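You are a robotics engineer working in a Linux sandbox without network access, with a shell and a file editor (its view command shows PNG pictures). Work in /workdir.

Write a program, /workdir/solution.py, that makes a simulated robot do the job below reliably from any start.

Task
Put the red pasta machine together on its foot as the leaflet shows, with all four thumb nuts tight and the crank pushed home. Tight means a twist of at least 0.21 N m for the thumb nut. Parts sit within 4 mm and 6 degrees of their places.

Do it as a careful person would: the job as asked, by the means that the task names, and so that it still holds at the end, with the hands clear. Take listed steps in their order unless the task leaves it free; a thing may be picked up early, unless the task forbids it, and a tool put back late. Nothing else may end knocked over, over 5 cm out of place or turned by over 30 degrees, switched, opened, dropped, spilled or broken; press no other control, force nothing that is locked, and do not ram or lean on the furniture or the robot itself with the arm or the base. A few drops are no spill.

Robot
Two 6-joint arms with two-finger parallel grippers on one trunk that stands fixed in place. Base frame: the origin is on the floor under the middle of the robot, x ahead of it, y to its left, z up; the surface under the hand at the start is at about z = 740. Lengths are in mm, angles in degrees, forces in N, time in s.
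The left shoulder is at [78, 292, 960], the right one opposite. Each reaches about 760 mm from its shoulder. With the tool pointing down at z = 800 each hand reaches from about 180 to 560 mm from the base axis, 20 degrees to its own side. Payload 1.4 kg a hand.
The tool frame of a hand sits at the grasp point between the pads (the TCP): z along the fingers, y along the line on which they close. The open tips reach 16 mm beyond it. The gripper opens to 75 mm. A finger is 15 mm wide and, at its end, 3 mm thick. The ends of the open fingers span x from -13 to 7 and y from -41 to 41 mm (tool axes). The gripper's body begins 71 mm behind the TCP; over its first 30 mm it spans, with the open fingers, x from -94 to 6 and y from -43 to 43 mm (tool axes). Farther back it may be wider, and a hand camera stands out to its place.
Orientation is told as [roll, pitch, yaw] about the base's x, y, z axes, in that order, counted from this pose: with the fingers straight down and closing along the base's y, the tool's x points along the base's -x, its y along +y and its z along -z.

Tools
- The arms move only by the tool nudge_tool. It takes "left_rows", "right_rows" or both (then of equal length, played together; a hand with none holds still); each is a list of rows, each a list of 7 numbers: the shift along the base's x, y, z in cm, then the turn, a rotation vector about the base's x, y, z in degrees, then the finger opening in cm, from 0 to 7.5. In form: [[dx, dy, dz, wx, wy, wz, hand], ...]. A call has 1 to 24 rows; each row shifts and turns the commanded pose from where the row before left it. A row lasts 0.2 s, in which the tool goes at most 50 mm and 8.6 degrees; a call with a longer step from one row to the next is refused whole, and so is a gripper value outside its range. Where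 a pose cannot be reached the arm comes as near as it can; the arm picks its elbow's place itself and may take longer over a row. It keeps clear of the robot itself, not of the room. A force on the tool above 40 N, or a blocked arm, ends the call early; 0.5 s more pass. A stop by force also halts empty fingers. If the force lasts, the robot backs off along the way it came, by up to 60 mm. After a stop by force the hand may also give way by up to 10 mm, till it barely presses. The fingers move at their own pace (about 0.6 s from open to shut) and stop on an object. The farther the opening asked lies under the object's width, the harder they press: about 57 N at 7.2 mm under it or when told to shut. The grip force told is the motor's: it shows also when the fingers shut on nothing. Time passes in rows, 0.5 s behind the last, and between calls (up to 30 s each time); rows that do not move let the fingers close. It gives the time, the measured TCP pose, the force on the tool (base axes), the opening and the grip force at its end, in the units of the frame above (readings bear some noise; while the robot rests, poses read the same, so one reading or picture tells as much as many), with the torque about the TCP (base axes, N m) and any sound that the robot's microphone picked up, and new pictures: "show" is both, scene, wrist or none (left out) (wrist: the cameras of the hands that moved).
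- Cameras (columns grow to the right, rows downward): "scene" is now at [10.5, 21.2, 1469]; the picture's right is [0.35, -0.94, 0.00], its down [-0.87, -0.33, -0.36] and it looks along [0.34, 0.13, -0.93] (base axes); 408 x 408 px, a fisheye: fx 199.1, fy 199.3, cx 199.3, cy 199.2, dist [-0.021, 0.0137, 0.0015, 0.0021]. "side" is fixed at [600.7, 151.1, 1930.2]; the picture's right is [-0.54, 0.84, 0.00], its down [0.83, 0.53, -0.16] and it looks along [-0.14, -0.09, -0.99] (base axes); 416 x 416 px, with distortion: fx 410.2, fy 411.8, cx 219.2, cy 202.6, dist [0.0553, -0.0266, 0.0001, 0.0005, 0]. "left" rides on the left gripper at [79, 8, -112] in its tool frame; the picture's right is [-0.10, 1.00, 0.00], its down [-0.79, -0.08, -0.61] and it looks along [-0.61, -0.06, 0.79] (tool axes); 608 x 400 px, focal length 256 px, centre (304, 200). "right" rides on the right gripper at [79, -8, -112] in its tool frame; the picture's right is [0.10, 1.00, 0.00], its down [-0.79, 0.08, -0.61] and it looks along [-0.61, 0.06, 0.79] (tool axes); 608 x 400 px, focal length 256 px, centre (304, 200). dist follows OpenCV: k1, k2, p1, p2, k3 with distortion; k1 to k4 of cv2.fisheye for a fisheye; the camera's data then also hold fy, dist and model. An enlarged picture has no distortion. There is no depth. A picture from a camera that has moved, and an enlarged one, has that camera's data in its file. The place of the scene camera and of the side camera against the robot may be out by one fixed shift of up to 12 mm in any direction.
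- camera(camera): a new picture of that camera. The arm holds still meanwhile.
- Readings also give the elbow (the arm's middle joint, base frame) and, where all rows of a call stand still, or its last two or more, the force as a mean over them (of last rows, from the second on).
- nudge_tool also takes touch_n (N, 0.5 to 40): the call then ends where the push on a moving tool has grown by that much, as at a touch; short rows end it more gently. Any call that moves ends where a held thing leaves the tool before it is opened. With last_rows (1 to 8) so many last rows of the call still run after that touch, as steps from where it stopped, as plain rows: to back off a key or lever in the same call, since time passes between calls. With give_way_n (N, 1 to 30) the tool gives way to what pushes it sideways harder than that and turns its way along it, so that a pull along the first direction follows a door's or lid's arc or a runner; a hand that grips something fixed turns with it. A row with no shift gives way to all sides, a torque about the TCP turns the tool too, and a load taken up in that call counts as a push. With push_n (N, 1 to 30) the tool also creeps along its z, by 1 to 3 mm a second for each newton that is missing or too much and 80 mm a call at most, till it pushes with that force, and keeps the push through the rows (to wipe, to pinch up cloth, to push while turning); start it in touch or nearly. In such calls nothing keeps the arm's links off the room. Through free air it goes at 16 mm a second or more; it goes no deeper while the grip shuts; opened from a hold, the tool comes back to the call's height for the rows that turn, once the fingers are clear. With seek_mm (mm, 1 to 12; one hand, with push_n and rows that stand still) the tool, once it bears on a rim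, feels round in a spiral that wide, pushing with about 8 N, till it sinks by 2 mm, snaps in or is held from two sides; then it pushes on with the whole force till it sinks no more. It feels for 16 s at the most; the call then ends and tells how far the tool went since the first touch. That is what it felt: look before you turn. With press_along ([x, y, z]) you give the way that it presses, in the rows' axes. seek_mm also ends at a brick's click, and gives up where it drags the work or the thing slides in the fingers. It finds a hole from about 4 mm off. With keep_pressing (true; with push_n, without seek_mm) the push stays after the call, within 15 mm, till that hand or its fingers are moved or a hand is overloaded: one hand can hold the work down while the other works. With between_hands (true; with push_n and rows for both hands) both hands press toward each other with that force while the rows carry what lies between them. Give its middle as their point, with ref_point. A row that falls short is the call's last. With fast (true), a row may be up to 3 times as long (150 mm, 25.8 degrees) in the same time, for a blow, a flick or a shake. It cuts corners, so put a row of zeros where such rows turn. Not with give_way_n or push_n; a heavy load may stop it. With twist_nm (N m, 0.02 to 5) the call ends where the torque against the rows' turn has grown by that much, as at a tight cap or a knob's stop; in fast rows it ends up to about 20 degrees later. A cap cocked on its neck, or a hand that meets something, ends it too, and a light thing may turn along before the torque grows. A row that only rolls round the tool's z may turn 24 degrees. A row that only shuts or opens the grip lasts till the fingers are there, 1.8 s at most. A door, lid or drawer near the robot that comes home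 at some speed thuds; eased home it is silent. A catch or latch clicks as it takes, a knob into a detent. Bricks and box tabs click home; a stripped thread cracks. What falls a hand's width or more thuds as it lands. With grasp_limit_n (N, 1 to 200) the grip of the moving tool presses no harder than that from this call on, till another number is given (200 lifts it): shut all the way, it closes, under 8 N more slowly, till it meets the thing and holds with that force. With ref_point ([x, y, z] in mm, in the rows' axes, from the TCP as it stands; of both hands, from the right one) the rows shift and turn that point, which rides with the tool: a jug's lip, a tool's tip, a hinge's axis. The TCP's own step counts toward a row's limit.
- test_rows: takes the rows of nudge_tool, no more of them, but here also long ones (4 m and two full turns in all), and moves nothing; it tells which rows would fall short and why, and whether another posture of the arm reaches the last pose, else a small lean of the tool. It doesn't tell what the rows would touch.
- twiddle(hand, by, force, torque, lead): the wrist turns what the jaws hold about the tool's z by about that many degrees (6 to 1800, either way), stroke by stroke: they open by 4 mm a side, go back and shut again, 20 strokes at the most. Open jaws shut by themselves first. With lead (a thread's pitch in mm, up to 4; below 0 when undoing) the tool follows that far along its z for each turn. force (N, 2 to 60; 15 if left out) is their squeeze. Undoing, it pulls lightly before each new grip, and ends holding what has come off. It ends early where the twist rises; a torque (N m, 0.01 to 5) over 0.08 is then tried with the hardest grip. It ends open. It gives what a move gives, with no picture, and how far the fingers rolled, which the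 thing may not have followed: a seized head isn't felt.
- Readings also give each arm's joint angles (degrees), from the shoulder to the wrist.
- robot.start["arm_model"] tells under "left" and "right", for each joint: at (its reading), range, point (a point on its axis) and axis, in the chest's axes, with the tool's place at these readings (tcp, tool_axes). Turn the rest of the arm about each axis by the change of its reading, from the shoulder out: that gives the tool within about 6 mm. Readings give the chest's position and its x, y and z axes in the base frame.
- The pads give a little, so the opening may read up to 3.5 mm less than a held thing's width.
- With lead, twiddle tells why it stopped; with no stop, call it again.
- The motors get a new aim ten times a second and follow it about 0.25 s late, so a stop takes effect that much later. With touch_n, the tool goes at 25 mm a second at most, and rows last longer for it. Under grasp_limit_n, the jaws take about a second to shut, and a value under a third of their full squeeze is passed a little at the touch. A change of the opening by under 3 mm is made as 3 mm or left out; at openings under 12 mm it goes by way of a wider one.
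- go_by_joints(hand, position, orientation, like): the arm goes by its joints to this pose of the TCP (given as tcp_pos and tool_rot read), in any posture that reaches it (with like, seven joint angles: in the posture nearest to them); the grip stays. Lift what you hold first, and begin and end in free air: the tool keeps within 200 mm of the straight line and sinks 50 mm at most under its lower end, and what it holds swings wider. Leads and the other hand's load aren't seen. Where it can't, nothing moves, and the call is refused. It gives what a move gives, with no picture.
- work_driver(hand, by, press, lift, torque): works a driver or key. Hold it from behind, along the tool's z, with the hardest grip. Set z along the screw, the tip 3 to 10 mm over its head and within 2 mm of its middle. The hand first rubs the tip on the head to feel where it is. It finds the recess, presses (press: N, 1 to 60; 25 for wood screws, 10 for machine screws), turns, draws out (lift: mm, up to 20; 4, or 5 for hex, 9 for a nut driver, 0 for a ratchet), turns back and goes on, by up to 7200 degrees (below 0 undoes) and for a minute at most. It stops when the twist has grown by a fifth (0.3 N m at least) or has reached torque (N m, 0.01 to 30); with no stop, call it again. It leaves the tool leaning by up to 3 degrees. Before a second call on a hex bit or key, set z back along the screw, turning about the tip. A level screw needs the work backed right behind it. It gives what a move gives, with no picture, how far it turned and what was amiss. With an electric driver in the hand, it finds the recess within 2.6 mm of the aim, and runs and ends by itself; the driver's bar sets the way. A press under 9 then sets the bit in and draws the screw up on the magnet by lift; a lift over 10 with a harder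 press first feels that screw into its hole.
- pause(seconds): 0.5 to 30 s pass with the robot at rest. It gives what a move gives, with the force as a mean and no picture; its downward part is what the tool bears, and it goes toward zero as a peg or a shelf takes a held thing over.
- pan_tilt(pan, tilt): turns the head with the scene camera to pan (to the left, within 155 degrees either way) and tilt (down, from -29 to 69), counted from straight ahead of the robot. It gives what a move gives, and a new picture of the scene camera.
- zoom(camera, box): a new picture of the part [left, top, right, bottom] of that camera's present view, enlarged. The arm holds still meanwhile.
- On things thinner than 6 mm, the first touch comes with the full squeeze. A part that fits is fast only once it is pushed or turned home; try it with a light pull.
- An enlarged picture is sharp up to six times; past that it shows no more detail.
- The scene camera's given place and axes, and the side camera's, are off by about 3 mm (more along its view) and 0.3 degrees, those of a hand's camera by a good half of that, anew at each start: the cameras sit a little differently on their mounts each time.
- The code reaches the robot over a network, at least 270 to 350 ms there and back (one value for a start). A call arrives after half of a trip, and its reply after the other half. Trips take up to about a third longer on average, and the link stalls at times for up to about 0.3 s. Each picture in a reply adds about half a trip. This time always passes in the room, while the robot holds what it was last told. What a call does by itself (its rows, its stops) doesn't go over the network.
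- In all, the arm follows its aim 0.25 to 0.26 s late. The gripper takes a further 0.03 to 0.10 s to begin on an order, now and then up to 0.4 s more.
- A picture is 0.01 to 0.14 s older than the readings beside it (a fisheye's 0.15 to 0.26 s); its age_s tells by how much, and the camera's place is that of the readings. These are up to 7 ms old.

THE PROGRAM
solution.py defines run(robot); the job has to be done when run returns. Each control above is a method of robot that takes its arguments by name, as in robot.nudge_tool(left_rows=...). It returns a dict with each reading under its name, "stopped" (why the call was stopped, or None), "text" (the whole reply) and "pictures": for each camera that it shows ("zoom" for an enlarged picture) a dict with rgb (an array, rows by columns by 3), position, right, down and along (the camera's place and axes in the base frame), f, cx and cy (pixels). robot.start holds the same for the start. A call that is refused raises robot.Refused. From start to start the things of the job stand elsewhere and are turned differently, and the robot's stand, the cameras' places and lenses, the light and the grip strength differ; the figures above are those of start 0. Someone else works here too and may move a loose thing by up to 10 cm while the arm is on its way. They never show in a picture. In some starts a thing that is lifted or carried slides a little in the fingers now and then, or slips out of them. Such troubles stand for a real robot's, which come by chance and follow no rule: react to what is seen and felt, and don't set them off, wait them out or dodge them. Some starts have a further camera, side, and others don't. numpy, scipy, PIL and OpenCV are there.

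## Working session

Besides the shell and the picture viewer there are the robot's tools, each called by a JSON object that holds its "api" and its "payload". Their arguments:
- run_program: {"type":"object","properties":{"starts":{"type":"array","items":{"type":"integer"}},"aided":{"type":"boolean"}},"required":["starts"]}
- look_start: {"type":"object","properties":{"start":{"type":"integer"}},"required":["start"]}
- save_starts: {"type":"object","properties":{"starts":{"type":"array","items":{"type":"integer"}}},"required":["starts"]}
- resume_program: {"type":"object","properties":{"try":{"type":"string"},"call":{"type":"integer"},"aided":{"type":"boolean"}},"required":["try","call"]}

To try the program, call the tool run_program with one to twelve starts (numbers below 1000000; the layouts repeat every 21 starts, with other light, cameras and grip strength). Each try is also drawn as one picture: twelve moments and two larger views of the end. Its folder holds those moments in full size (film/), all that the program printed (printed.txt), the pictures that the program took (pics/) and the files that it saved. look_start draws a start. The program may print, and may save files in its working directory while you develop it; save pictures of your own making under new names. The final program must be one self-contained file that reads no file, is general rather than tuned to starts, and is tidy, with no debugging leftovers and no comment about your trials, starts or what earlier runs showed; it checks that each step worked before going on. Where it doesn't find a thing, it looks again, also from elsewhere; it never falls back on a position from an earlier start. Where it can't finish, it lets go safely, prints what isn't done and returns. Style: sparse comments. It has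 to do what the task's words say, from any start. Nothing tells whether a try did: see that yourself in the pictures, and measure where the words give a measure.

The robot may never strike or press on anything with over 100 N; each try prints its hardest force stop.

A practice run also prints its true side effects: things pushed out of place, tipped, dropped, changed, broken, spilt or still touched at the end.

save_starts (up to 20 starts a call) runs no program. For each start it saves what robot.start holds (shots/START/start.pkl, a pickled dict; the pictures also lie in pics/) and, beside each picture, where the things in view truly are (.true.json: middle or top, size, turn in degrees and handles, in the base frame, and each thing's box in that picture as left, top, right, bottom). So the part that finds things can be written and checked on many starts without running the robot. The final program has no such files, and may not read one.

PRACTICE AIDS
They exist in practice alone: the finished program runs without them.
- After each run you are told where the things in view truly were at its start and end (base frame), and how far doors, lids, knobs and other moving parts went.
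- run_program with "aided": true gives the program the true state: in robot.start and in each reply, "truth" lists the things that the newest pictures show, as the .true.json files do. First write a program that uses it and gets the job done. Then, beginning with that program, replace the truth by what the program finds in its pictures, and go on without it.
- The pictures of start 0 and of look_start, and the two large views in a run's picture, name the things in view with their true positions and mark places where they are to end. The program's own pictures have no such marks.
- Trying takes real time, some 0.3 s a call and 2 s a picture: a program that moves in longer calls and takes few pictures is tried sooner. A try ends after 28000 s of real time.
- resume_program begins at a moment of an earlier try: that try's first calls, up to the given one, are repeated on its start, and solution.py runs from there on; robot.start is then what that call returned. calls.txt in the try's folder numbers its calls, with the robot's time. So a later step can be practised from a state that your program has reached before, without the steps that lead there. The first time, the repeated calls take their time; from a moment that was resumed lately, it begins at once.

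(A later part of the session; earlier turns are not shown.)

```bash
cd /workdir; cat src/g_plan.py | head -330
```

```text
# ---------------------------------------------------------------- grasps

PINCH, TIPS = np.array([-1.0, 0.0, 9.0]), np.array([0.0, 0.0, 16.0])
LENS, GAZE = np.array([79.0, 0.0, -112.0]), np.array([-0.61, 0.0, 0.79])
HANDLE = np.array([0.0, -30.0, -58.4])
X, Y, Z = EYE


def finger_balls():
    """Balls that fill a finger: centre, radius and the margin to keep."""
    balls = []
    for z in (14.5, 11.5, 8, 4, -1, -7, -14, -23, -34, -46, -58):
        far, inner, outer = (np.interp(-z, -FINGER[:, 0], FINGER[:, i]) for i in (1, 2, 3))
        r = (outer - inner) / 2
        count = int((FINGER_EDGE - far - 2 * r) / (1.6 * r + 2)) + 2
        balls += [(x, inner + r, z, r, 0.04 * (14.5 - z)) for x in np.linspace(far + r, FINGER_EDGE - r, count)]
    return np.array(balls)


FINGER_BALLS = finger_balls()
# Link, centre and radius with the margin to keep.
ARM_BALLS = np.array([(6, x, y, -77, 17) for x in np.linspace(-83, -5, 5) for y in np.linspace(-34, 34, 5)]
                     + [(6, -44, 0, z, 36) for z in (-105, -130, -155)] + [(6, -84, 0, -95, 20), (6, 85, 0, -120, 24)]
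                     + [(6, x, 0, -122, 13) for x in (0, 18, 36, 54)]
                     + [(4, 0, 0, 0, 46), (3, 70, 0, -74, 50), (3, 60, 0, -30, 48), (3, 0, 0, 0, 50), (2, 0, 0, 0, 55)]
                     + [(2, x, 0, 60, 48) for x in (40, 90, 140, 190)] + [(1, 0, 0, z, 52) for z in (80, 140, 200)], float)


def carried(places, points):
    """Points as each of an array of poses carries them."""
    return np.einsum('nij,kj->nki', places[:, :3, :3], points, optimize=True) + places[:, None, :3, 3]


def finger_centres(tools, widths):
    sides = [carried(tools, FINGER_BALLS[:, :3] * (1, s, 1)) + (s * widths / 2 * tools[:, :3, 1].T).T[:, None] for s in BOTH]
    return np.concatenate(sides, 1)


def arm_balls(arm, q, widths):
    """Centres and radii of balls that fill an arm in each of the postures q, its fingers at each of the widths."""
    links = arm.links(q)
    centres = [carried(links[k], ARM_BALLS[ARM_BALLS[:, 0] == k, 1:4]) for k in (6, 4, 3, 2, 1)]
    centres += [finger_centres(links[6], w + np.zeros(len(q))) for w in widths]
    return np.concatenate(centres, 1), np.r_[ARM_BALLS[:, 4], np.tile(FINGER_BALLS[:, 3] + FINGER_BALLS[:, 4], 2 * len(widths))]


def gaps_between(moving, still):
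    return np.array([(cdist(centres, still[0][0]) - moving[1][:, None] - still[1]).min() for centres in moving[0]])


def sites(kind):
    """Where a part can be pinched: point, closing axis, width, cost, and whether that serves only to fetch it."""
    def signed(*values):
        return sorted({s * v for v in values for s in BOTH})

    def around(point, axis, width, cost, step=15, rough=False):
        return [(point, rot(axis * a) @ X, width, cost, rough) for a in range(0, 180, step)]

    if kind in FRAMES:
        return ([((x, 0, z), Y, 22, abs(x) / 12 + (z > 50), abs(x) > 35) for x in signed(0, 16, 30, 47) for z in (54, 47)]
                + [((x, 0, 31), Y, 22, 4, True) for x in signed(47)]
                + [((0, 19, 30), X, 32 if kind == 'dial frame' else 22, 5, True), ((0, -2, 31), Z, 62, 5, False)])
    if kind == 'chute':
        return [((0, y, z), X, 52, abs(y) / 12 + z - 9, abs(y) > 45) for y in signed(0, 20, 40, 58) for z in (8, 9.5, 11)]
    if kind == 'scraper':
        return ([((0, y, z), X, 4, abs(y) / 20 + z / 3 - 3, abs(y) > 50) for y in signed(0, 20, 40, 66) for z in (10, 12)]
                + [((x, y, 7.5), Z, 15, 5, abs(y) > 50) for x in signed(3) for y in signed(0, 40, 64)])
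    if kind == 'bearing':
        return ([((x, 0, z), Y, 14, 1.5 * (x == 0) + z / 4 - 5, False) for x in signed(0, 6.5) for z in (21, 24)]
                + [((0, 0, z), X, 23, 2, False) for z in (12, 22)] + [((0, 0, 6), Y, 14, 2, False), ((0, 0, 15), Z, 30, 4, True)])
    if kind == 'roller':
        return [s for y in signed(0, 14, 35, 62) for s in around((0, y, 0), Y, 25, abs(y) / 7, 12, abs(y) > 20)]
    if kind == 'yoke':
        return ([((x, 0, 24.5), Y, 22, abs(x) / 12, abs(x) > 35) for x in signed(0, 16, 30, 47)]
                + [((x, 0, 26.4), Z, 11, 5, False) for x in signed(14)])
    if kind == 'nut':
        return around((0, 0, 12), Z, 27.5, 0) + [((0, 0, 8.5), Z, 17, 3, True)]
    if kind == 'hopper':
        return ([((0, y, z), Y, 3.2, 1, False) for y in signed(71.7) for z in (24, 28)]
                + [((0, y, 33), X, 58.8, 1 + abs(y) / 20, False) for y in signed(0, 25, 50)]
                + [((s * 25.2, y, 28), ry(s * 20) @ X, 2.6, 3 + abs(y) / 25, False) for s in BOTH for y in signed(0, 40)])
    return (around((0, -9, 0), Y, 20, 2, 15, True) + around(HANDLE, Y, 19.2, 1, 10) + around(HANDLE - 16 * Y, Y, 19.2, 2, 10)
            + [((0, -7.5, z), Y, 4.7, 2, True) for z in (-20, -32)])


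class Grasps:
    """Tool poses in a part's frame that pinch it without touching it elsewhere."""

    def __init__(self, kind):
        rows = []
        for point, axis, width, cost, rough in sites(kind):
            first = unit(np.cross(axis, Z if abs(axis[2]) < 0.999 else Y))
            backs = (0,) if kind == 'chute' else (0, 3)
            for along, y, back in itertools.product([rot(axis * a) @ first for a in range(0, 360, 9)], (axis, -axis), backs):
                turn = np.c_[np.cross(y, along), y, along]
                rows.append((pose(turn, point - turn @ PINCH - back * along), width, cost + back / 2, rough))
        tools, widths, costs, rough = map(np.array, zip(*rows))
        free = (SHAPES[kind].distance(finger_centres(tools, widths + 4)) > np.tile(FINGER_BALLS[:, 3], 2) + 0.3).all(1)
        near = ARM_BALLS[ARM_BALLS[:, 0] == 6]
        free &= (SHAPES[kind].distance(carried(tools, near[:, 1:4])) > near[:, 4]).all(1)
        if kind == 'scraper':
            ends = carried(np.linalg.inv(tools), np.array([(0, -83, 7), (0, 83, 7)])) - LENS
            costs = costs + 4 * ~((unit(ends) @ GAZE > 0.82) & (ends[..., 0] > -70)).any(1)
        self.tools, self.widths, self.costs, self.rough = tools[free], widths[free], costs[free], rough[free]
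        self.grips, self.spans, self.scooping = self.tools, self.widths, False

    def slanted(self, shape, reached):
        """The same grips, taken at a slant: the part turns as the pads close on it."""
        angles = np.array([(a, b) for a in (0, -15, 15, -29, 29, -42, 42) for b in (0, -20, 20, -40, 40) if 0 < np.hypot(a, b) < 52])
        tools = self.tools[:, None] @ np.array([nudged(np.eye(4), (0, 0, 0, a, 0, b), PINCH) for a, b in angles])
        i, j = np.nonzero(reached(tools))
        tools, spans, caught = tools[i, j], np.full(len(i), np.inf), np.zeros((len(i), 2), bool)
        pads = np.tile((FINGER_BALLS[:, 2] < 10) & (FINGER_BALLS[:, 2] > -8), 2)
        for extra in np.arange(44, -8, -4):
            gaps = shape.distance(finger_centres(tools, (self.widths[i] + extra).clip(0))) - np.tile(FINGER_BALLS[:, 3], 2)
            spans = np.where((gaps.min(1) > -0.3) & ((extra == 44) | (spans == self.widths[i] + extra + 4)), self.widths[i] + extra, spans)
            caught |= (pads & (gaps < -0.5)).reshape(len(i), 2, len(FINGER_BALLS)).any(2)
        good = caught.all(1) & (spans < 68)
        other, i, j = copy.copy(self), i[good], j[good]
        other.tools, other.spans, other.grips, other.widths = tools[good], spans[good], self.tools[i], self.widths[i]
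        other.costs, other.rough = self.costs[i] + 2 + (norm(angles[j] * (1, 0.7), axis=1) / 13) ** 2, np.ones(len(i), bool)
        return other

    def scooped(self):
        """Grips with which a hand that lies on its side tips a standing scraper onto its lower finger."""
        tips, rows = carried(self.tools, TIPS[None])[:, 0], []
        for i in np.flatnonzero((self.widths == 4) & (self.tools[:, 2, 2] < -0.999) & (np.abs(tips[:, 2] - 5) < 0.1)):
            for s, tilt, yaw in itertools.product(BOTH, (30, 38, 46, 52, 55, 58, 61), (0, -11, 11)):
                turn = rz(yaw) @ ry(s * tilt) @ self.tools[i, :3, :3]
                lower = (-5 * np.sign(turn[0, 2]), tips[i, 1], 0.5 + 2.8 * abs(turn[2, 1]))
                tool = pose(turn, lower + 5 * np.sign(turn[2, 1]) * turn[:, 1] - turn @ TIPS)
                rows.append((tool, self.tools[i], self.costs[i] + 8 - abs(tips[i, 1]) / 12 + (tilt / 20) ** 2 + abs(yaw) / 7))
        other = copy.copy(self)
        other.tools, other.grips, other.costs = map(np.array, zip(*rows))
        other.widths, other.spans, other.rough, other.scooping = *(np.full(len(rows), value) for value in (4, 4, True)), True
        return other


def way_out(tools):
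    """The steepest way up that keeps the fingers in their planes."""
    y = tools[..., :3, 1]
    return unit(UP - y * y[..., 2:] - 0.05 * tools[..., :3, 2])


def raised(tools, by):
    tools = tools.copy()
    tools[..., :3, 3] += by
    return tools


# ---------------------------------------------------------------- planning

ROOMY, HOVER, OTHER_ARM = 10.0, 45.0, 265.0
PARK = np.array([-8.0, -25, 108, 75, 90, 0])
ALOFT = np.array([-6.0, -25, 100, 25, 90, 0])
MEETING = np.array([380.0, 0, 960])


class Target:
    """A pose to bring a part to, from so far along a direction; the hand may have to shift on from there."""

    def __init__(self, place, cost=0.0, entry=30.0, way=UP, seat=None, turned=False, onward=None):
        self.place, self.cost, self.entry, self.way = place, cost, entry, way
        self.seat, self.final, self.turned, self.onward = seat, seat is not None, turned, onward

    def gate(self):
        return shifted(self.place, (self.entry - 14) * self.way)

    def adopt(self, place, axis):
        """Takes over how a part is turned about an axis round which it looks the same."""
        turn = pose(rot(axis * (rotvec(inv(self.place) @ place) @ axis)))
        self.place, self.seat = self.place @ turn, self.seat @ turn


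class Move:
    """A pinch, told in the part's frame, and where the part goes with it."""

    def __init__(self, arm, grasps, index, gap, target, cost):
        self.arm, self.gap, self.target, self.cost = arm, gap, target, cost
        self.tool, self.grip, self.rough = grasps.tools[index], grasps.grips[index], grasps.rough[index]
        self.width, self.span, self.scooping = grasps.widths[index], grasps.spans[index], grasps.scooping


Push = collections.namedtuple('Push', 'cost arm tool normal width shift at')


def pushed(thing, at, shift):
    """Where a part gets when a point of it is shifted over the table; pushed off its middle, it trails round."""
    point = apply(thing.place, at)
    out = (point - thing.middle()) * (1, 1, 0)
    out *= 1 + (0.6 * thing.shape.radius) ** 2 / max(out @ out, 1)
    turn = np.degrees(np.arctan2(np.cross(out, shift)[2], 1e-3 + out @ (out + shift)))
    return nudged(thing.place, np.r_[shift, turn * UP], point)


def stroke_costs(wrist, reached):
    """The cost of a short stroke from each of the evenly turned poses along the last axis, going clockwise."""
    free, steps = reached, 0
    for k in range(1, 11):
        free = free & np.roll(reached & (np.abs(wrist - np.roll(wrist, -1, -1)) < 60), k, -1)
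        steps = steps + free
    return np.where(steps >= 3, 0.6 * (10 - steps), np.inf)


class Planner:
    def __init__(self, bench, arms):
        self.bench, self.arms, self.known = bench, arms, {}

    def grasps(self, kind):
            self.known[kind] = Grasps(kind)
        return self.known[kind]

    def clearance(self, centres, radii, but=(), cap=ROOMY, table=True):
        """The least gap, up to cap, between each row of balls and the room."""
        points, radii = centres.reshape(-1, 3), np.broadcast_to(radii, centres.shape[:2]).ravel()
        above = points[:, 2] - TABLE_Z - radii
        gaps = np.minimum(cap, above + np.minimum(3, 3 * above + 2)) if table else np.full(len(points), float(cap))
        for normal, level in self.bench.walls:
            gaps = np.minimum(gaps, level - 5 - points @ normal - radii)
        x, y, z = points.T.copy()
        for shape, place in self.bench.bodies(but) + [(TRUNK, np.eye(4))]:
            corners = apply(place, shape.corners)
            low, high, reach = corners.min(0), corners.max(0), radii + cap
            i = np.flatnonzero((z - reach < high[2]) & (y - reach < high[1]) & (y + reach > low[1]))
            i = i[(x[i] - reach[i] < high[0]) & (x[i] + reach[i] > low[0])]
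            local = apply(inv(place), points[i])
            for piece in shape.pieces if len(i) else []:
                j = np.flatnonzero(np.maximum(piece.low - local, local - piece.high).max(1) < reach[i])
                gaps[i[j]] = np.minimum(gaps[i[j]], piece.distance(local[j]) - radii[i[j]])
        return gaps.reshape(centres.shape[:2]).min(1)

    def arm_clearance(self, arm, q, widths, but=(), cap=ROOMY, load=None):
        """The same for an arm in each of the postures q, its fingers at each of the widths, with a load in its hand."""
        centres, radii = arm_balls(arm, q, widths)
        room = np.minimum(self.clearance(centres, radii, but, cap), (centres[..., 1] * arm.side - radii).min(1) + OTHER_ARM)
        for other in self.arms:
            if other is not arm and other.held:
                room = np.minimum(room, gaps_between((centres, radii), arm_balls(other, other.q[None], [other.width])))
        return room if load is None else np.minimum(room, self.clearance(carried(arm.tool(q), load), 2.0, but, cap))

    def route(self, arm, goal, opening):
        """The corners of a way through joint space that keeps clear of the room."""
        held = [arm.held] if arm.held else []
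        load = apply(arm.in_hand, arm.held.shape.at[::len(arm.held.shape.at) // 90]) if held else None
        widths, nodes = {arm.width, max(opening, arm.width)}, [arm.q, goal]
        for q in nodes[:2]:
            tool = arm.tool(q)
            back = unit((arm.tool(PARK)[:3, 3] - tool[:3, 3]) * (1, 1, 0))
            options = [arm.joints(shifted(tool, up * UP + pull * back)) for up, pull in ((45, 0), (100, 15), (160, 70))]
            options += [q - (0, a, 0, 0, 0, 0) for a in (7, 18)] + [np.r_[q[0], PARK[1:k], q[k:]] for k in (4, 6)]
            nodes += [option for option in options if slack(option) > 2]
        nodes = np.array(nodes + [PARK])
        ends = arm.tool(nodes[:2])[:, :3, 3]
        rooms = self.arm_clearance(arm, nodes[:2], widths, held, 28, load)
        costs = norm((nodes[:, None] - nodes) * (8, 8, 7, 6, 5, 5), axis=2) / 40 + 3
        checked = set()
        while True:
            before, way = dijkstra(costs, indices=1, return_predecessors=True)[1], [0]
            while way[-1] != 1:
                way.append(before[way[-1]])
            fresh = {tuple(sorted(edge)) for edge in zip(way, way[1:])} - checked
            if not fresh:
                return nodes[way[1:]]
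            for a, b in fresh:
                path = np.array(arm.sweep(nodes[a], nodes[b], 14))
                away = norm(arm.tool(path)[:, None, :3, 3] - ends, axis=2)
                wanted = np.maximum(rooms + 0.25 * away, np.minimum(rooms + away - 20, 8)).min(1).clip(None, 30) - 2
                lack = wanted - self.arm_clearance(arm, path, widths, held, 28, load)
                costs[a, b] = costs[b, a] = costs[a, b] + 3 * lack.max().clip(0)
            checked |= fresh

    def strain(self, arm, tools, away, elbow=30, least=2.5):
        """Postures for tool poses, and how awkward they are there and a way off; inf out of reach."""
        q, off = arm.joints(tools), arm.joints(raised(tools, away))
        spare = np.minimum(slack(q), slack(off) + 1)
        with np.errstate(invalid='ignore'):
            cost = ((14 - spare).clip(0) / 3 + (50 - q[..., 2]).clip(0) / 10 + (np.abs(q[..., 4] - 90) / 50) ** 4
                    + (np.degrees(np.arccos(-tools[..., 2, 2].clip(-1, 1))) / 36) ** 2)
            return q, np.where((spare > least) & (np.abs(q[..., 4] - 90) < 76) & (q[..., 2] > elbow), cost, np.inf)

    def unseen(self, thing, point, tools):
        """For each tool pose, whether something hides a point of a part from the hand's camera."""
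        return depth_along(self.bench.bodies([thing]), point, unit(carried(tools, LENS[None])[:, 0] - point)) < 150

    def picks(self, arm, thing, place, grasps, among):
        """The cost of each of these grasps on a part at a place, and how far the fingers may stand off it."""
        tools, widths = place @ grasps.tools[among], grasps.spans[among]
        q, cost = self.strain(arm, tools, HOVER * way_out(tools))
        gaps, i = np.zeros(len(among)), np.flatnonzero(np.isfinite(cost))
        if len(i):
            room = self.arm_clearance(arm, q[i], [widths[i], widths[i] + 6], [thing], 6)
            cost[i] += np.where(room > 0.5, 5 / room.clip(0.5), np.inf)
            i = i[room > 0.5]
            gaps[i] = 3
        if len(i):
            tips = finger_centres(tools[i], np.minimum(widths[i] + 18, 75))
            wide = self.clearance(tips, np.tile(FINGER_BALLS[:, 3], 2), [thing], 3, False) > 2.5
            wide &= tips[..., 2].min(1) > TABLE_Z + 0.5
            gaps[i[wide]], cost[i[~wide]] = 9, cost[i[~wide]] + 2
            cost[i] += 5 * self.unseen(thing, apply(place, thing.shape.middle), raised(tools[i], 20 * UP))
            cost[i] += ((40 - q[i, 2]).clip(0) / 6) ** 2
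        if len(i) and grasps.tools is not grasps.grips:
            swung = carried(tools[i] @ np.linalg.inv(grasps.grips[among[i]]), thing.shape.at[::len(thing.shape.at) // 40])
            cost[i] += 6 * (self.clearance(swung, 0, [thing], 3, False) < 2)
        return cost + grasps.costs[among], gaps

    def drops(self, arm, thing, grips, widths, costs, targets, limit=np.inf, leeway=0.0, enough=1):
        """The cost of each pair of a grip and a target; room for the hand is checked till enough cheap ones are found."""
        places, away = np.array([t.place for t in targets]), np.array([t.way * t.entry for t in targets])
        tools = places[None] @ grips[:, None]
        q, cost = self.strain(arm, tools, away, 46 - 8 * leeway, 5.5 - 1.5 * leeway)
        postures = [q]
        if targets[0].final:
            cost = cost + (6 * (tools[..., 2, :3] @ GAZE + 0.5).clip(0)) ** 2
        if targets[0].turned:
            cost = cost + stroke_costs(q[..., 5], np.isfinite(cost))
        if targets[0].onward is not None:
            q, more = self.strain(arm, raised(tools, np.array([t.onward for t in targets])), HOVER * UP, 35, 4 - leeway)
            postures, cost = postures + [q], cost + more / 4
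        cost = (cost + costs[:, None] + [t.cost for t in targets]).ravel()
        order, total = np.argsort(cost)[:8000], np.full(len(cost), np.inf)
        for start in range(0, len(order), 200):
            i = order[start:start + 200]
            i = i[cost[i] + 0.8 < min(limit, np.sort(total)[:enough][-1])]
            if not len(i):
                break
            width = widths[i // len(targets)]
```

```bash
cd /workdir; cat src/g_plan.py | tail -n +331
```

```text
            room = leeway + np.min([self.arm_clearance(arm, q.reshape(-1, 6)[i], [width, width + 5], [thing], 6) for q in postures], 0)
            total[i] = cost[i] + np.where(room > 0.3, 5 / room.clip(0.3), np.inf)
        return np.where(total < limit, total, np.inf).reshape(len(grips), -1)

    def best_target(self, arm, targets, leeway=2.0):
        """The best of the targets for the part in a hand, if it can reach any."""
        if not targets:
            return None
        costs = self.drops(arm, arm.held, inv(arm.in_hand)[None], np.array([arm.width + 2]), np.zeros(1), targets, leeway=leeway)
        return targets[np.argmin(costs)] if np.isfinite(costs).any() else None

    def pickable(self, thing, grasps, place):
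        """Per arm, the grasps that it can take on a part at a place: indices, costs and finger gaps."""
        among, options = np.flatnonzero((place @ grasps.tools)[:, 2, 2] < -0.1), {}
        for arm in self.arms:
            cost, gaps = self.picks(arm, thing, place, grasps, among)
            cost += thing.shunned(arm, grasps.tools[among])
            i = np.argsort(cost)[:np.isfinite(cost).sum()]
            if len(i):
                options[arm] = among[i], cost[i], gaps[i]
        return options

    def hardship(self, thing, place):
        """How hard a part at a place will be to pinch once the machine stands."""
        self.bench.fixtures['machine'] = Thing('machine', self.bench.foot.place)
        options = self.pickable(thing, self.grasps(thing.kind), place)
        del self.bench.fixtures['machine']
        return min((costs[0] for _, costs, _ in options.values()), default=np.inf)

    def best_move(self, thing, grasps, options, targets, most=2000):
        best = None
        for arm, (among, costs, gaps) in options.items():
            i = np.flatnonzero(~(grasps.rough[among] & targets[0].final))[:most]
            if len(i):
                total = self.drops(arm, thing, grasps.grips[among[i]], grasps.widths[among[i]], costs[i], targets,
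                                   best.cost if best else np.inf)
                g, t = np.unravel_index(np.argmin(total), total.shape)
                if np.isfinite(total[g, t]):
                    best = Move(arm, grasps, among[i[g]], gaps[i[g]], targets[t], total[g, t])
        return best

    def spots(self, thing, rests, count=140):
        """Free places on the table's near part to set a part down at."""
        shape, yaws = thing.shape, range(0, 360, 30)
        turned = np.array([self.bench.rested(shape, rz(a) @ r, np.zeros(3)) for r in rests for a in yaws])
        grid = np.mgrid[280:500:25, -500:501:25, :1].reshape(3, -1).T
        places = np.concatenate([raised(turned, at) for at in grid[self.bench.on_table(grid, 35)]])
        points = carried(places, shape.at[::len(shape.at) // 40])
        room = np.where(self.bench.on_table(points, 15).all(1), self.clearance(points, 0, [thing], 45, False), 0)
        room[(self.bench.floor(points) > TABLE_Z).any(1)] = 0
        room = np.minimum(room, self.bench.foot.shape.distance(apply(inv(self.bench.foot.place), points)).min(1) / 1.6)
        places, room = places[room > 14], room[room > 14]
        chosen = np.argsort(-room - 35 * RANDOM.random(len(room)))
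        return [Target(places[i], 60 / room[i]) for i in chosen[:count * 4]]

    def finishing_costs(self, thing, goals, spots):
        """What it would cost to take a part from each spot to its goal, going by reach alone at the spot."""
        grasps, places = self.grasps(thing.kind), np.array([s.place for s in spots])
        best = np.full(len(spots), np.inf)
        for arm in self.arms:
            among = np.flatnonzero(~grasps.rough)
            costs = self.drops(arm, thing, grasps.tools[among], grasps.widths[among], grasps.costs[among], goals, 30, 0, 1000).min(1)
            i = np.argsort(costs)[:min(np.isfinite(costs).sum(), 150)]
            if len(i):
                tools = places[:, None] @ grasps.tools[among[i]]
                low = carried(tools.reshape(-1, 4, 4), LOWEST)[..., 2].min(1).reshape(tools.shape[:2]) < TABLE_Z + 0.7
                best = np.minimum(best, (self.strain(arm, tools, HOVER * UP)[1] + costs[i] + np.where(low, np.inf, 0)).min(1))
        return best

    def waystations(self, thing, goals):
        """Spots to set a part down at, each with what it would still cost from there."""
        nearest = nearest_rest(thing)
        spots = self.spots(thing, [RESTS[thing.kind][0]] + [nearest] * (nearest is not RESTS[thing.kind][0]))
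        left = self.finishing_costs(thing, goals, spots) if spots else np.array([])
        good = np.array([s.place for s, cost in zip(spots, left) if np.isfinite(cost)])
        for spot, cost in zip(spots, left):
            if np.isinf(cost):
                apart = (3 - np.einsum('nij,ij->n', good[:, :3, :3], spot.place[:3, :3])
                         + norm(good[:, :3, 3] - spot.place[:3, 3], axis=1) / 150).min() if len(good) else 0
                cost = 25 + 3 * apart
            spot.cost += cost
        return spots

    def stroke(self, nut):
        """The arm and the tool poses of the longest stroke that turns a nut clockwise on its stud."""
        best = (0, None, None)
        for arm, tilt in itertools.product(self.arms, range(-54, 55, 9)):
            turns = [rz(a) @ ry(tilt) @ DOWN for a in range(0, -720, -6)]
            tools = np.array([pose(turn, apply(nut.place, (0, 0, 12)) - turn @ PINCH) for turn in turns])
            q, cost = self.strain(arm, tools, -10 * UP, 40, 8)
            free = np.isfinite(cost)
            if free.any():
                free[free] = self.arm_clearance(arm, q[free], [28, 48], [nut], 6) > 0.5
            first = 0
            for i in np.flatnonzero(free):
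                first = first if i and free[i - 1] and np.abs(q[i] - q[i - 1]).max() < 25 else i
                start = max(first, i - 32)
                worth = (i - start) / (1 + cost[start:i + 1].mean() / 12)
                best = max(best, (worth, arm, tools[start:i + 1]), key=lambda b: b[0])
        if not best[0]:
            raise Trouble('the nut cannot be turned')
        return best[1:]

    def pushing_grip(self, crank, seat):
        """The arm and the grip on the crank's hub with which it is best pushed in."""
        grasps, push, best = self.grasps('crank'), np.r_[seat[:3, 1], 0, 0, 0], (np.inf, None, None)
        among = np.flatnonzero(norm(carried(grasps.tools, PINCH[None])[:, 0, ::2], axis=1) < 4)
        for arm in self.arms:
            costs = self.picks(arm, crank, seat, grasps, among)[0] / 3 + crank.shunned(arm, grasps.tools[among])
            for i in np.flatnonzero(np.isfinite(costs)):
                q = arm.joints(seat @ grasps.tools[among[i]])
                cost = costs[i] + 100 * np.abs(torques(arm.side, q, seat[:3, 3], push)[3:]).max() + (16 - slack(q)).clip(0)
                best = min(best, (cost, arm, grasps.tools[among[i]]), key=lambda b: b[0])
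        if best[1] is None:
            raise Trouble('the crank cannot be pushed')
        return best[1:]

    def plan(self, thing, goals, aside=False):
        """The next move for a part: to its goal or, where that is out of reach or awkward, to a better place."""
        grasps = self.grasps(thing.kind)
        options = self.pickable(thing, grasps, thing.place)
        direct = None if aside else self.best_move(thing, grasps, options, goals)
        if direct and direct.cost < 13 + 6 * (thing.moves + (thing.kind == 'crank')):
            return direct
        moves, tiers = [direct], [(grasps, options)]
        if min((costs[0] for _, costs, _ in options.values()), default=np.inf) > 14 and thing.kind not in ROUND:
            standing = thing.kind == 'scraper' and thing.place[2, 2] > 0.9
            awkward = [grasps.slanted(thing.shape, lambda tools: self.within_reach(thing.place @ tools, 0.3 if standing else 1))]
            awkward += [grasps.scooped()] if standing else []
            tiers += [(others, self.pickable(thing, others, thing.place)) for others in awkward]
        spots = any(options for _, options in tiers) and self.waystations(thing, goals)
        moves += [self.best_move(thing, grasps, options, spots, 120) for grasps, options in tiers if spots]
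        return min(filter(None, moves), key=lambda move: move.cost + move.target.final * (3 - 6 * thing.moves), default=None)

    def within_reach(self, tools, most_tilt):
        low = carried(tools.reshape(-1, 4, 4), LOWEST)[..., 2].min(1).reshape(tools.shape[:-2]) < TABLE_Z
        reached = np.any([np.isfinite(self.strain(arm, tools, HOVER * UP)[1]) for arm in self.arms], 0)
        return reached & ~low & (np.abs(tools[..., 2, 1]) <= most_tilt)

    def handover(self, giver, taker):
        """The posture in which one hand best holds out a scraper, and how the other takes it by its faces."""
        thing, grasps = giver.held, self.grasps('scraper')
        apart = np.abs(carried(grasps.tools, PINCH[None])[:, 0, 1] - apply(inv(giver.in_hand), PINCH)[1])
        among = np.flatnonzero((grasps.widths == 4) & (grasps.tools[:, 2, 2] < -0.85) & (apart > 35))
        turns = itertools.product(range(0, 360, 15), (-20, 0, 20), (-55, -45, -35, 35, 45, 55))
        places = np.array([pose(rz(yaw) @ rx(pitch) @ ry(roll), MEETING) for yaw, pitch, roll in turns])
        postures, costs = self.strain(giver, places @ inv(giver.in_hand), HOVER * UP, 45, 10)
        q, more = self.strain(taker, places[:, None] @ grasps.tools[among], HOVER * UP, 45, 10)
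        costs, best = costs[:, None] + more + grasps.costs[among] + thing.shunned(taker, grasps.tools[among]), (np.inf,)
        for i in np.argsort(costs.min(1))[:20]:
            j = np.argsort(costs[i])[:min(np.isfinite(costs[i]).sum(), 40)]
            if len(j) and self.arm_clearance(giver, postures[i][None], [33], [thing], 20)[0] > 15:
                room = np.minimum(gaps_between(arm_balls(taker, q[i, j], [22]), arm_balls(giver, postures[i][None], [33])),
                                  self.arm_clearance(taker, q[i, j], [22], [thing], 20))
                total = costs[i, j] + np.where(room > 6, 80 / room.clip(6), np.inf)
                best = min(best, (total.min(), postures[i], among[j[np.argmin(total)]]), key=lambda b: b[0])
        if np.isinf(best[0]):
            raise Trouble('the scraper cannot be handed over')
        return best[1], Move(taker, grasps, best[2], 9, None, best[0])

    def drag(self, thing):
        """The cost of sliding a part to where it can be pinched, and the first push on the way there."""
        start, queue, visited = thing.place, [(0.0, 0.0, thing.place, None, False)], []
        points = [thing.shape.middle + y * Y for y in ((0, -64, 64) if thing.kind == 'scraper' else (0,))]
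        while queue and len(visited) < 24:
            _, cost, place, first, there = queue.pop(int(np.argmin([entry[0] for entry in queue])))
            if there:
                return cost, first
            if any(norm(offset(place, other)) < 14 for other in visited):
                continue
            visited.append(place)
            thing.place = place
            hardship = self.hardship(thing, place) if first else np.inf
            if np.isfinite(hardship):
                queue.append((0.4 * (cost + 1.5 * hardship) - 6, cost + 1.5 * hardship, place, first, True))
            tries = itertools.product(range(0, 360, 15), points) if hardship > 12 else []
            for push in [p for a, at in tries for p in self.pushes(thing, rz(a) @ X, at, self.arms)]:
                (x, y, _), total = apply(place, push.at) + push.shift, cost + push.cost + 3
                behind, beside, _ = apply(inv(self.bench.foot.place), (x, y, 0))
                remote = max(np.hypot(x - 60, abs(y) - 300) - 590, 0) / 4 + max(190 - abs(beside), 0) / 4 * (behind > 0)
                queue.append((0.4 * total + remote, total, pushed(thing, push.at, push.shift), first or push, False))
            thing.place = start
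        return min([(cost, first) for _, cost, _, first, there in queue if there], key=lambda r: r[0], default=(np.inf, None))

    def pushes(self, thing, way, at, arms, like=None):
        """The best pushes along a way through a point of a part, one for each arm and length; a given tool pose is best kept."""
        points, heading = apply(thing.place, thing.shape.at), rz(np.degrees(np.arctan2(way[1], way[0])))
        at_end = norm(at - thing.shape.middle) > 1
        if at_end and abs(way @ thing.place[:3, 1]) > 0.72:
            return []
        track = carried(np.array([pushed(thing, at, far * way) for far in PUSH_LENGTHS]), thing.shape.at[::len(points) // 60])
        lane = np.where(self.bench.on_table(track, 20).all(1), self.clearance(track, 0, [thing], 25, False), -np.inf)
        lengths, found = PUSH_LENGTHS[np.cumprod(lane > min(3, lane[0] - 1)) > 0][:5 if at_end else None], []
        points, normals = points[np.abs((points - apply(thing.place, at)) @ heading[:, 1]) < 2], PUSH_NORMALS @ heading.T
        tools = raised(pose(heading) @ PUSH_TOOLS, points[np.argmin(normals @ points.T, 1)])
        costs = PUSH_COSTS if like is None else PUSH_COSTS + 5 * norm(tools[:, :3, :3] - like[:3, :3], axis=(1, 2))
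        for arm in arms if len(lengths) > 1 else []:
            i, worst, room = np.arange(len(tools)), np.zeros(len(tools)), np.full(len(tools), 8.0)
            for far, spare in zip(lengths, lane):
                q, strain = self.strain(arm, raised(tools[i], far * way - 5 * (not far) * normals[i]), 38 * UP, 25, 2)
                worst[i] = np.maximum(worst[i], strain)
                chosen = np.argsort((costs + worst + 50 / room ** 2)[i])[:min(np.isfinite(strain).sum(), 150 if far else 1200)]
                i, q = i[chosen], q[chosen]
                if len(i):
                    room[i] = np.minimum(room[i], 2 + self.arm_clearance(arm, q, [PUSH_WIDTHS[i]], [thing] * bool(far), 6))
                    i = i[room[i] > 1]
                if not len(i):
                    break
                if far:
                    total = (costs * (0.6 + far / 100) + worst + 50 / room ** 2)[i] + 20 / max(spare, 2)
                    total += 5 * self.unseen(thing, apply(thing.place, at), raised(tools[i], 25 * UP))
                    k = i[np.argmin(total)]
                    found.append(Push(total.min(), arm, tools[k], normals[k], PUSH_WIDTHS[k], far * way, at))
        return found


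def push_poses():
    """Tool poses that touch the origin to push it along x: with the back of the shut fingers, or with both as a fork."""
    backs = [(ry(-12) @ rz(-90 * s) @ DOWN, (x, s * np.interp(-z, -FINGER[:, 0], FINGER[:, 3]), z), 0, cost)
             for s in BOTH for x, z, cost in ((1.5, 12, 12), (-1, 9, 5), (-4, 4, 2), (-7, -2, 0))]
    forks = [(rz(180) @ DOWN, (FINGER_EDGE, 0, 8), 14, 1), (ry(-42) @ DOWN, (-13, 0, 8), 14, 1),
             (ry(-90) @ DOWN, (-1, 0, 16), 14, 3), (rx(180) @ ry(-90) @ DOWN, (1, 0, 16), 14, 3)]
    rows = []
    for (square, contact, width, cost), slope, yaw in itertools.product(
            backs + forks, (14, 17, 20, 23, 26, 30, *range(35, 100, 7)), (0, -13, 13)):
        for swing in range(-24, 25, 8) if width else range(-63, 64, 9):
            face = rz(yaw) @ ry(90 - slope)
            turn, skew = face @ rx(swing) @ square, abs(yaw) / 5 + (swing / 12) ** 2 * bool(width)
            rows.append((pose(turn, -turn @ contact), face[:, 0], width,
                         cost + skew + (max(36 - slope, 0) / 7) ** 2 + max(slope - 70, 0) / 7))
    return map(np.array, zip(*rows))


PUSH_TOOLS, PUSH_NORMALS, PUSH_WIDTHS, PUSH_COSTS = push_poses()
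PUSH_LENGTHS = np.array([0, 15, 30, 50, 70, 95, 120.0])
RANDOM = np.random.default_rng(1)
# The corners of the hand that can be lowest.
LOWEST = np.array([(6, 0, 16), (-6, 0, 16), (-25, 0, -5), (-65, 0, -38), (-100, 0, -62), (110, 0, -105)], float)


# ---------------------------------------------------------------- the leaflet's steps

# Per part: how far from its seat it meets narrow places, with how much it feels along x and y at each,
# and how closely it has to be aimed at the first.
GATES = {'dial frame': ({STUD_TOP: (1, 1)}, (1.2, 1.2, 1, 2, 2, 1.5)), 'crank frame': ({STUD_TOP: (1, 1)}, (1.2, 1.2, 1, 2, 2, 1.5)),
         'chute': ({62: (0.4, 1), 4: (1, 0.4)}, (2, 1.0, 1, 2.5, 3, 1.2)),
         'scraper': ({22: (1, 0.4), 12: (0.5, 1)}, (1.1, 1.2, 1, 0.7, 4, 0.5)),
         'bearing': ({10: (1, 1)}, (1.0, 1.0, 1, 2.5, 2.5, 1.5)),
         'roller': ({18: (1, 0.6), 6.4: (0.4, 1)}, (1.3, 1.0, 1, 1.5, 8, 0.8)),
         'yoke': ({41.5: (1, 1)}, (1.2, 1.2, 1, 2, 2, 1.5)), 'nut': ({9.5: (1, 1)}, (0.8, 0.8, 1, 2.5, 2.5, 20)),
         'hopper': ({9: (1, 1)}, (1.3, 1.3, 1, 1.5, 3, 0.9)), 'crank': ({21.4: (1, 1)}, (1.2, 1, 1.2, 2, 10, 2))}


ROUND = {'nut': Z, 'roller': Y, 'crank': Y}


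def misfit(thing, seat):
    """How far a part is from its seat; 1 is as far as may be. Studs and pins leave it little room sideways."""
    turn = rotvec(inv(seat) @ thing.place) * (1 - ROUND.get(thing.kind, 0))
    off = thing.middle() - apply(seat, thing.shape.middle)
    sideways = 5.5 if thing.kind in (*FRAMES, 'yoke', 'hopper') else 3.4
    return max(norm(off[:2]) / sideways, off[2] / (9.5 if thing.kind == 'nut' else 4.3), -off[2] / 6, norm(turn) / 5)


def lead_ins(kind):
    """Ways into a close fit, told at its gate: the pose to land in, then stages of pose, sideways wrench and rows.

    Held askew, the part dips a corner in, and is pushed along till the walls line it up."""
    def dipped(turn, corner, at):
        return pose(turn, at - turn @ corner)

    ways = []
    for a, b in itertools.product(BOTH, BOTH) if kind == 'bearing' else ():
        first = dipped(ry(4.5 * a) @ rx(-6.5 * b), (11.5 * a, 7 * b, 0), (9.9 * a, 5.4 * b, -1.3))
        push = np.array([2.4 * a, 2.4 * b, 0, 0, 0, 0])
        ways.append((first, [(shifted(first, (2 * a, 2 * b, -2.5)), push, 9), (pose(EYE, -5 * UP), push / 2, 5)]))
    for a in BOTH if kind == 'scraper' else ():
        first, push = dipped(ry(22 * a), (2 * a, 0, 0), (0, 0, -0.5)), np.array([2.0 * a, 0, 0, 0, 0, 0])
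        ways.append((first, [(shifted(first, (1.5 * a, 0, -3)), push, 7), (pose(EYE, (0.5 * a, 0, -5)), push / 2, 8)]))
    return ways


def goals_for(kind, seat):
    """The poses in which a part sits right, or from which it drops or swings into its seat."""
    entry = max(GATES[kind][0]) + 14
    if kind == 'crank':
        turned = {a: seat @ pose(ry(a)) for a in range(-110, 111, 10)}
        return [Target(place, abs(a) / 14, entry, -seat[:3, 1], place,
                       onward=apply(turned[np.clip(a, -30, 30)], HANDLE) - apply(place, HANDLE)) for a, place in turned.items()]
    turns = [rz(a) for a in range(0, 360, 15 if kind == 'nut' else PERIOD.get(kind, 360))]
    if kind == 'roller':
        turns = [turn @ ry(a) for turn in turns for a in range(-60, 61, 12)]
    drops = {'chute': (0, 2, 4, 6), 'roller': (0, 6, 12)}.get(kind, (0,))
    return [Target(seat @ pose(turn, drop * UP), drop / 3, entry - drop, UP, seat @ pose(turn), kind == 'nut')
            for turn in turns for drop in drops]


STEPS = [[('dial frame', (0, STUD_Y, 0), 0), ('crank frame', (0, -STUD_Y, 0), 180)],
         [('chute', (0, 0, 0), 0)],
         [('scraper', (a * ROLLER_X, 0, 40), 0) for a in (1, -1)],
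         [('bearing', (a * ROLLER_X, b * STUD_Y, 52), 0) for a in (1, -1) for b in BOTH],
         [('roller', (a * ROLLER_X, 0, 68.1), 0) for a in (1, -1)],
         [('yoke', (0, b * STUD_Y, FRAME_TOP), 0) for b in BOTH],
         [('nut', (a * STUD_X, b * STUD_Y, YOKE_TOP), 0) for a in (1, -1) for b in BOTH],
         [('hopper', (0, 0, YOKE_TOP - 8.2), 0)],
         [('crank', (0, -110, 30), 0)]]
```

```bash
cd /workdir; cat src/j_job.py; cat x3.py; cat x2.py
```

```text
# ---------------------------------------------------------------- the job

# Where a hand looks round from, and how it is turned there.
LOOKOUTS = [((520, 270, 910), -55), ((330, 170, 1010), -45), ((400, 300, 1000), 10)]


class Job:
    def __init__(self, robot):
        self.bench, self.arms = Bench(), [Arm(robot, name) for name in SIDES]
        self.eyes, self.planner = Eyes(robot, self.bench, self.arms), Planner(self.bench, self.arms)
        self.hands = Hands(self.arms, self.bench, self.eyes, self.planner)
        self.to_do, self.placed, self.unfound = [slot for step in STEPS for slot in step], None, []

    def begin(self):
        for arm in self.arms:
            lifted = np.r_[0.7 * arm.q[0], PARK[1:]]
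            arm.follow(arm.sweep(arm.q, lifted) + arm.sweep(lifted, ALOFT))
            arm.parked = True
        self.eyes.survey()

    def seat(self, slot):
        return self.bench.foot.place @ pose(rz(slot[2]), slot[1])

    def shift(self, thing, dearest=70):
        """One go at bringing a part to a handier place; tells whether there was a way."""
        goals = goals_for(thing.kind, self.seat(next(slot for slot in self.to_do if slot[0] == thing.kind)))
        move = self.planner.plan(thing, goals, True)
        if move:
            self.carry(thing, move, goals, True)
            return True
        cost, push = self.planner.drag(thing)
        if cost < dearest:
            log('== drag', thing.kind, push.arm.name, thing.middle(), push.shift, 'cost %.1f' % cost)  # DEBUG
            thing.moves += 1
            self.hands.drag(thing, push)
        return cost < dearest

    def clear_back(self):
        """Fetches a part that the machine would hide from the hands; tells whether there was one."""
        for thing in self.bench.things:
            x, y, _ = apply(inv(self.bench.foot.place), thing.middle())
            if x > 50 and abs(y) < 170 and thing.kind not in FRAMES and thing.moves < 12:
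                if np.isinf(self.planner.hardship(thing, thing.place)) and self.fetch([thing]):
                    return True
        return False

    def fetch(self, things):
        """One go at bringing one of these parts within reach, if need be by moving its neighbours away."""
        loose = [t for t in self.bench.things if not t.fitted and not self.bench.in_machine(t)]
        things = [t for t in things if t in loose]
        gaps = {other: min(t.shape.distance(apply(inv(t.place) @ other.place, other.shape.at)).min() for t in things)
                for other in loose if things and other not in things and not other.moves}
        neighbours = sorted((other for other in gaps if gaps[other] < 125), key=gaps.get)
        return any(self.shift(t) for t in things + neighbours) or any(self.shift(t, np.inf) for t in things)

    def carry(self, thing, move, goals, aside=False):
        """Picks a part up; gives the goal that it can be taken to, or sets it down."""
        arm = move.arm
        log('== %s %s from' % (thing.kind, arm.name), thing.middle(), 'to', move.target.place[:3, 3], 'cost %.1f final %d rough %d gap %d' % (move.cost, move.target.final, move.rough, move.gap), 'lean', lean(thing.place @ move.tool), lean(move.target.place @ move.grip), 'slant', rotvec(inv(move.grip) @ move.tool).round(), 'pinch', apply(move.grip, PINCH), move.grip[:3, 1])  # DEBUG
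        thing.failures.append((arm, move.tool))
        self.hands.pick(thing, move)
        targets = goals if move.target.final else [move.target]
        if thing.kind == 'scraper' and move.width > 4:
            arm, targets = self.hands.hand_over(arm), [] if aside else goals
        target = self.planner.best_target(arm, targets)
        target = target or self.planner.best_target(arm, self.planner.waystations(thing, goals))
        if not target:
            return self.hands.put_back(arm)
        if target.final:
            return target
        self.hands.set_down(arm, target)
        thing.failures.pop()

    def mount(self, kind, seat):
        """One go at bringing a part of this kind to its seat or nearer to it."""
        goals, things = goals_for(kind, seat), [t for t in self.bench.things if t.kind == kind and not t.fitted]
        for thing, goal in itertools.product(filter(self.bench.in_machine, things), goals):
            if misfit(thing, goal.seat) < 1:
                thing.place, thing.fitted, self.placed = shifted(goal.seat, 6 * UP * (kind == 'nut')), True, thing
                return
        plans = [plan for plan in ((self.planner.plan(t, goals), t) for t in things) if plan[0]]
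        if not plans:
            if self.fetch(things):
                return
            raise Trouble(f'no {kind} can be reached')
        move, thing = min(plans, key=lambda plan: plan[0].cost + 6 * (not plan[0].target.final))
        target = self.carry(thing, move, goals)
        if not target:
            return
        arm = next(arm for arm in self.arms if arm.held)
        log('   goal', offset(target.place, seat), 'lean', lean(target.place @ inv(arm.in_hand)))  # DEBUG
        self.hands.insert(arm, target)
        thing.fitted, self.placed, thing.failures = True, thing, []
        if kind == 'crank':
            self.hands.swing_down(arm, seat)
        self.hands.let_go(arm, self.hands.release_opening(arm))
        if kind not in ('nut', 'crank') and not self.eyes.check_seat(arm, thing, target.seat):
            self.placed = None
            raise Trouble(f'the {kind} does not sit right')

    def step(self, slot):
        """One go at a step of the leaflet; tells whether it is done."""
        kind, seat = slot[0], self.seat(slot)
        if not any(t.fitted for t in self.bench.things) and self.clear_back():
            return False
        if not self.placed:
            self.mount(kind, seat)
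            if self.placed and kind in ('nut', 'crank'): self.checkpoint()  # DEBUG
        if not self.placed:
            return False
        if kind == 'nut':
            self.hands.screw_down(self.placed, seat)
        if kind == 'crank':
            self.hands.push_home(self.placed, seat)
        self.placed = None
        return True

    def search(self):
        """Looks for the missing parts from the head, then through the hands' cameras."""
        for arm in self.arms:
            if np.abs(arm.q - ALOFT).max() > 12:
                self.hands.travel(arm, ALOFT)
        self.eyes.look_over()
        for arm, (at, yaw) in itertools.product(self.arms, LOOKOUTS):
            if self.bench.missing():
                self.hands.gauge(arm)
                self.hands.travel(arm, arm.joints(pose(rz(yaw * arm.side) @ ry(-15) @ DOWN, np.multiply(at, (1, arm.side, 1)))))
                self.eyes.look_round(arm)
        self.unfound = self.bench.missing()
        if self.unfound:
            self.bench.phantoms = []

    def empty_hands(self, trouble=None):
        for arm in self.arms:
            thing = arm.held
            if thing and thing.fitted:
                self.hands.let_go(arm, arm.width + 16)
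            elif thing and (isinstance(trouble, Slipped) or arm.width < 1):
                place = thing.place
                self.hands.let_go(arm, max(arm.opening, 30))
                if not self.eyes.find_fallen(arm, thing, place):
                    self.bench.things.remove(thing)
            elif thing:
                self.hands.put_back(arm)

    def recover(self, trouble):
        if isinstance(trouble, Lost):
            self.bench.things.remove(trouble.thing)
            self.bench.phantoms += [trouble.thing] * trouble.thing.unproven
            self.placed = None
        self.empty_hands(trouble)

    def work(self):
        trouble, setbacks = None, 0
        while self.to_do and setbacks < 30:
            try:
                if trouble:
                    self.recover(trouble)
                trouble, puzzled, kind = None, trouble and setbacks > 3 and not self.placed, self.to_do[0][0]
                self.checkpoint()  # DEBUG
                at_hand = self.placed or any(t.kind == kind and not t.fitted for t in self.bench.things)
                if self.bench.missing() != self.unfound or not at_hand or puzzled:
                    self.search()
                setbacks += 0.5
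                if self.step(self.to_do[0]):
                    self.to_do, setbacks = self.to_do[1:], 0
            except Exception as error:
                if isinstance(error, Done): raise  # DEBUG
                trouble, setbacks = error, setbacks + 1
                log('TROUBLE', error if isinstance(error, Trouble) else traceback.format_exc())  # DEBUG
                self.troubles = getattr(self, 'troubles', 0) + 1  # DEBUG
                if self.troubles > SETUP.get('troubles', 4): raise  # DEBUG
        if self.to_do:
            raise trouble or Trouble(f'no headway with the {self.to_do[0][0]}')

    def finish(self):
        """Leaves the hands empty and clear."""
        for arm in self.arms:
            for action in (self.empty_hands, lambda: self.hands.travel(arm, PARK)):
                try:
                    action()
                except Exception as error:
                    print(f'The {arm.name} hand could not be cleared: {error}')


def run(robot):
    job = Job(robot)
    try:
        job.begin()
        job.work()
    except Exception as error:
        print(f'Stopped: {error}')
    job.finish()
    print('Not done: ' + ', '.join(kind for kind, _, _ in job.to_do) if job.to_do else 'The pasta machine is put together.')
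def flat_job(job):
    B,P,H=job.bench,job.planner,job.hands
    def step(self, slot):
        scr=[t for t in B.things if t.kind=='scraper']
        if len(scr)<2: raise Trouble('no scraper')
        if not hasattr(self,'knocked'):
            far=[t for t in scr if np.isinf(P.hardship(t,t.place)) and t.middle()[0]>600 and t.place[2,2]>0.9]
            if far and START%21 in (5,18,9): self.fetch(far); return False
            if all(t.place[2,2]>0.9 for t in scr):
                t=min(scr,key=lambda t:t.middle()[0]); goals=goals_for('scraper',self.seat(STEPS[2][0]))
                move=P.plan(t,goals,True); H.pick(t,move); arm=move.arm
                ways=[nudged(shifted(move.target.place,12*UP),np.r_[0,0,0,s*35*move.target.place[:3,1]]) for s in ((1,-1) if START%2 else (-1,1))]
                place=next(p for p in ways if slack(arm.joints(H.holding(arm,p)))>3)
                H.travel(arm,arm.joints(H.holding(arm,place))); H.let_go(arm,30); t.place=move.target.place; t.upset=True
                self.knocked=True; log('KNOCKED')
                if not self.eyes.spot(arm,t,8): raise Lost(t)
            self.knocked=True
            return False
        flat=[t for t in scr if t.place[2,2]<0.5]
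        if not flat: raise Done()
        if not self.fetch(flat): raise Done()
        return False
    Job.step = step
    job.work()
def fetch_job(job):
    def step(self, slot):
        if self.clear_back(): return False
        P = self.planner
        rated = [(min((c[0] for _, c, _ in P.pickable(t, P.grasps(t.kind), t.place).values()), default=99), t) for t in self.bench.things if t.kind != 'nut' and not t.fitted]
        hard = [t for c, t in sorted(rated, key=lambda r: -r[0]) if c > 90]
        log('hard', [(t.kind, t.middle().round(), round(c)) for c, t in rated if c > 12])
        if any(self.fetch([t]) for t in hard): return False
        flat = [t for t in self.bench.things if t.kind == 'scraper' and abs(t.place[2, 2]) < 0.5]
        if not flat: raise Done()
        job.to_do = [s for st in STEPS for s in st]; Job.step = step0
        return False
    step0 = Job.step; Job.step = step
    job.work()
```

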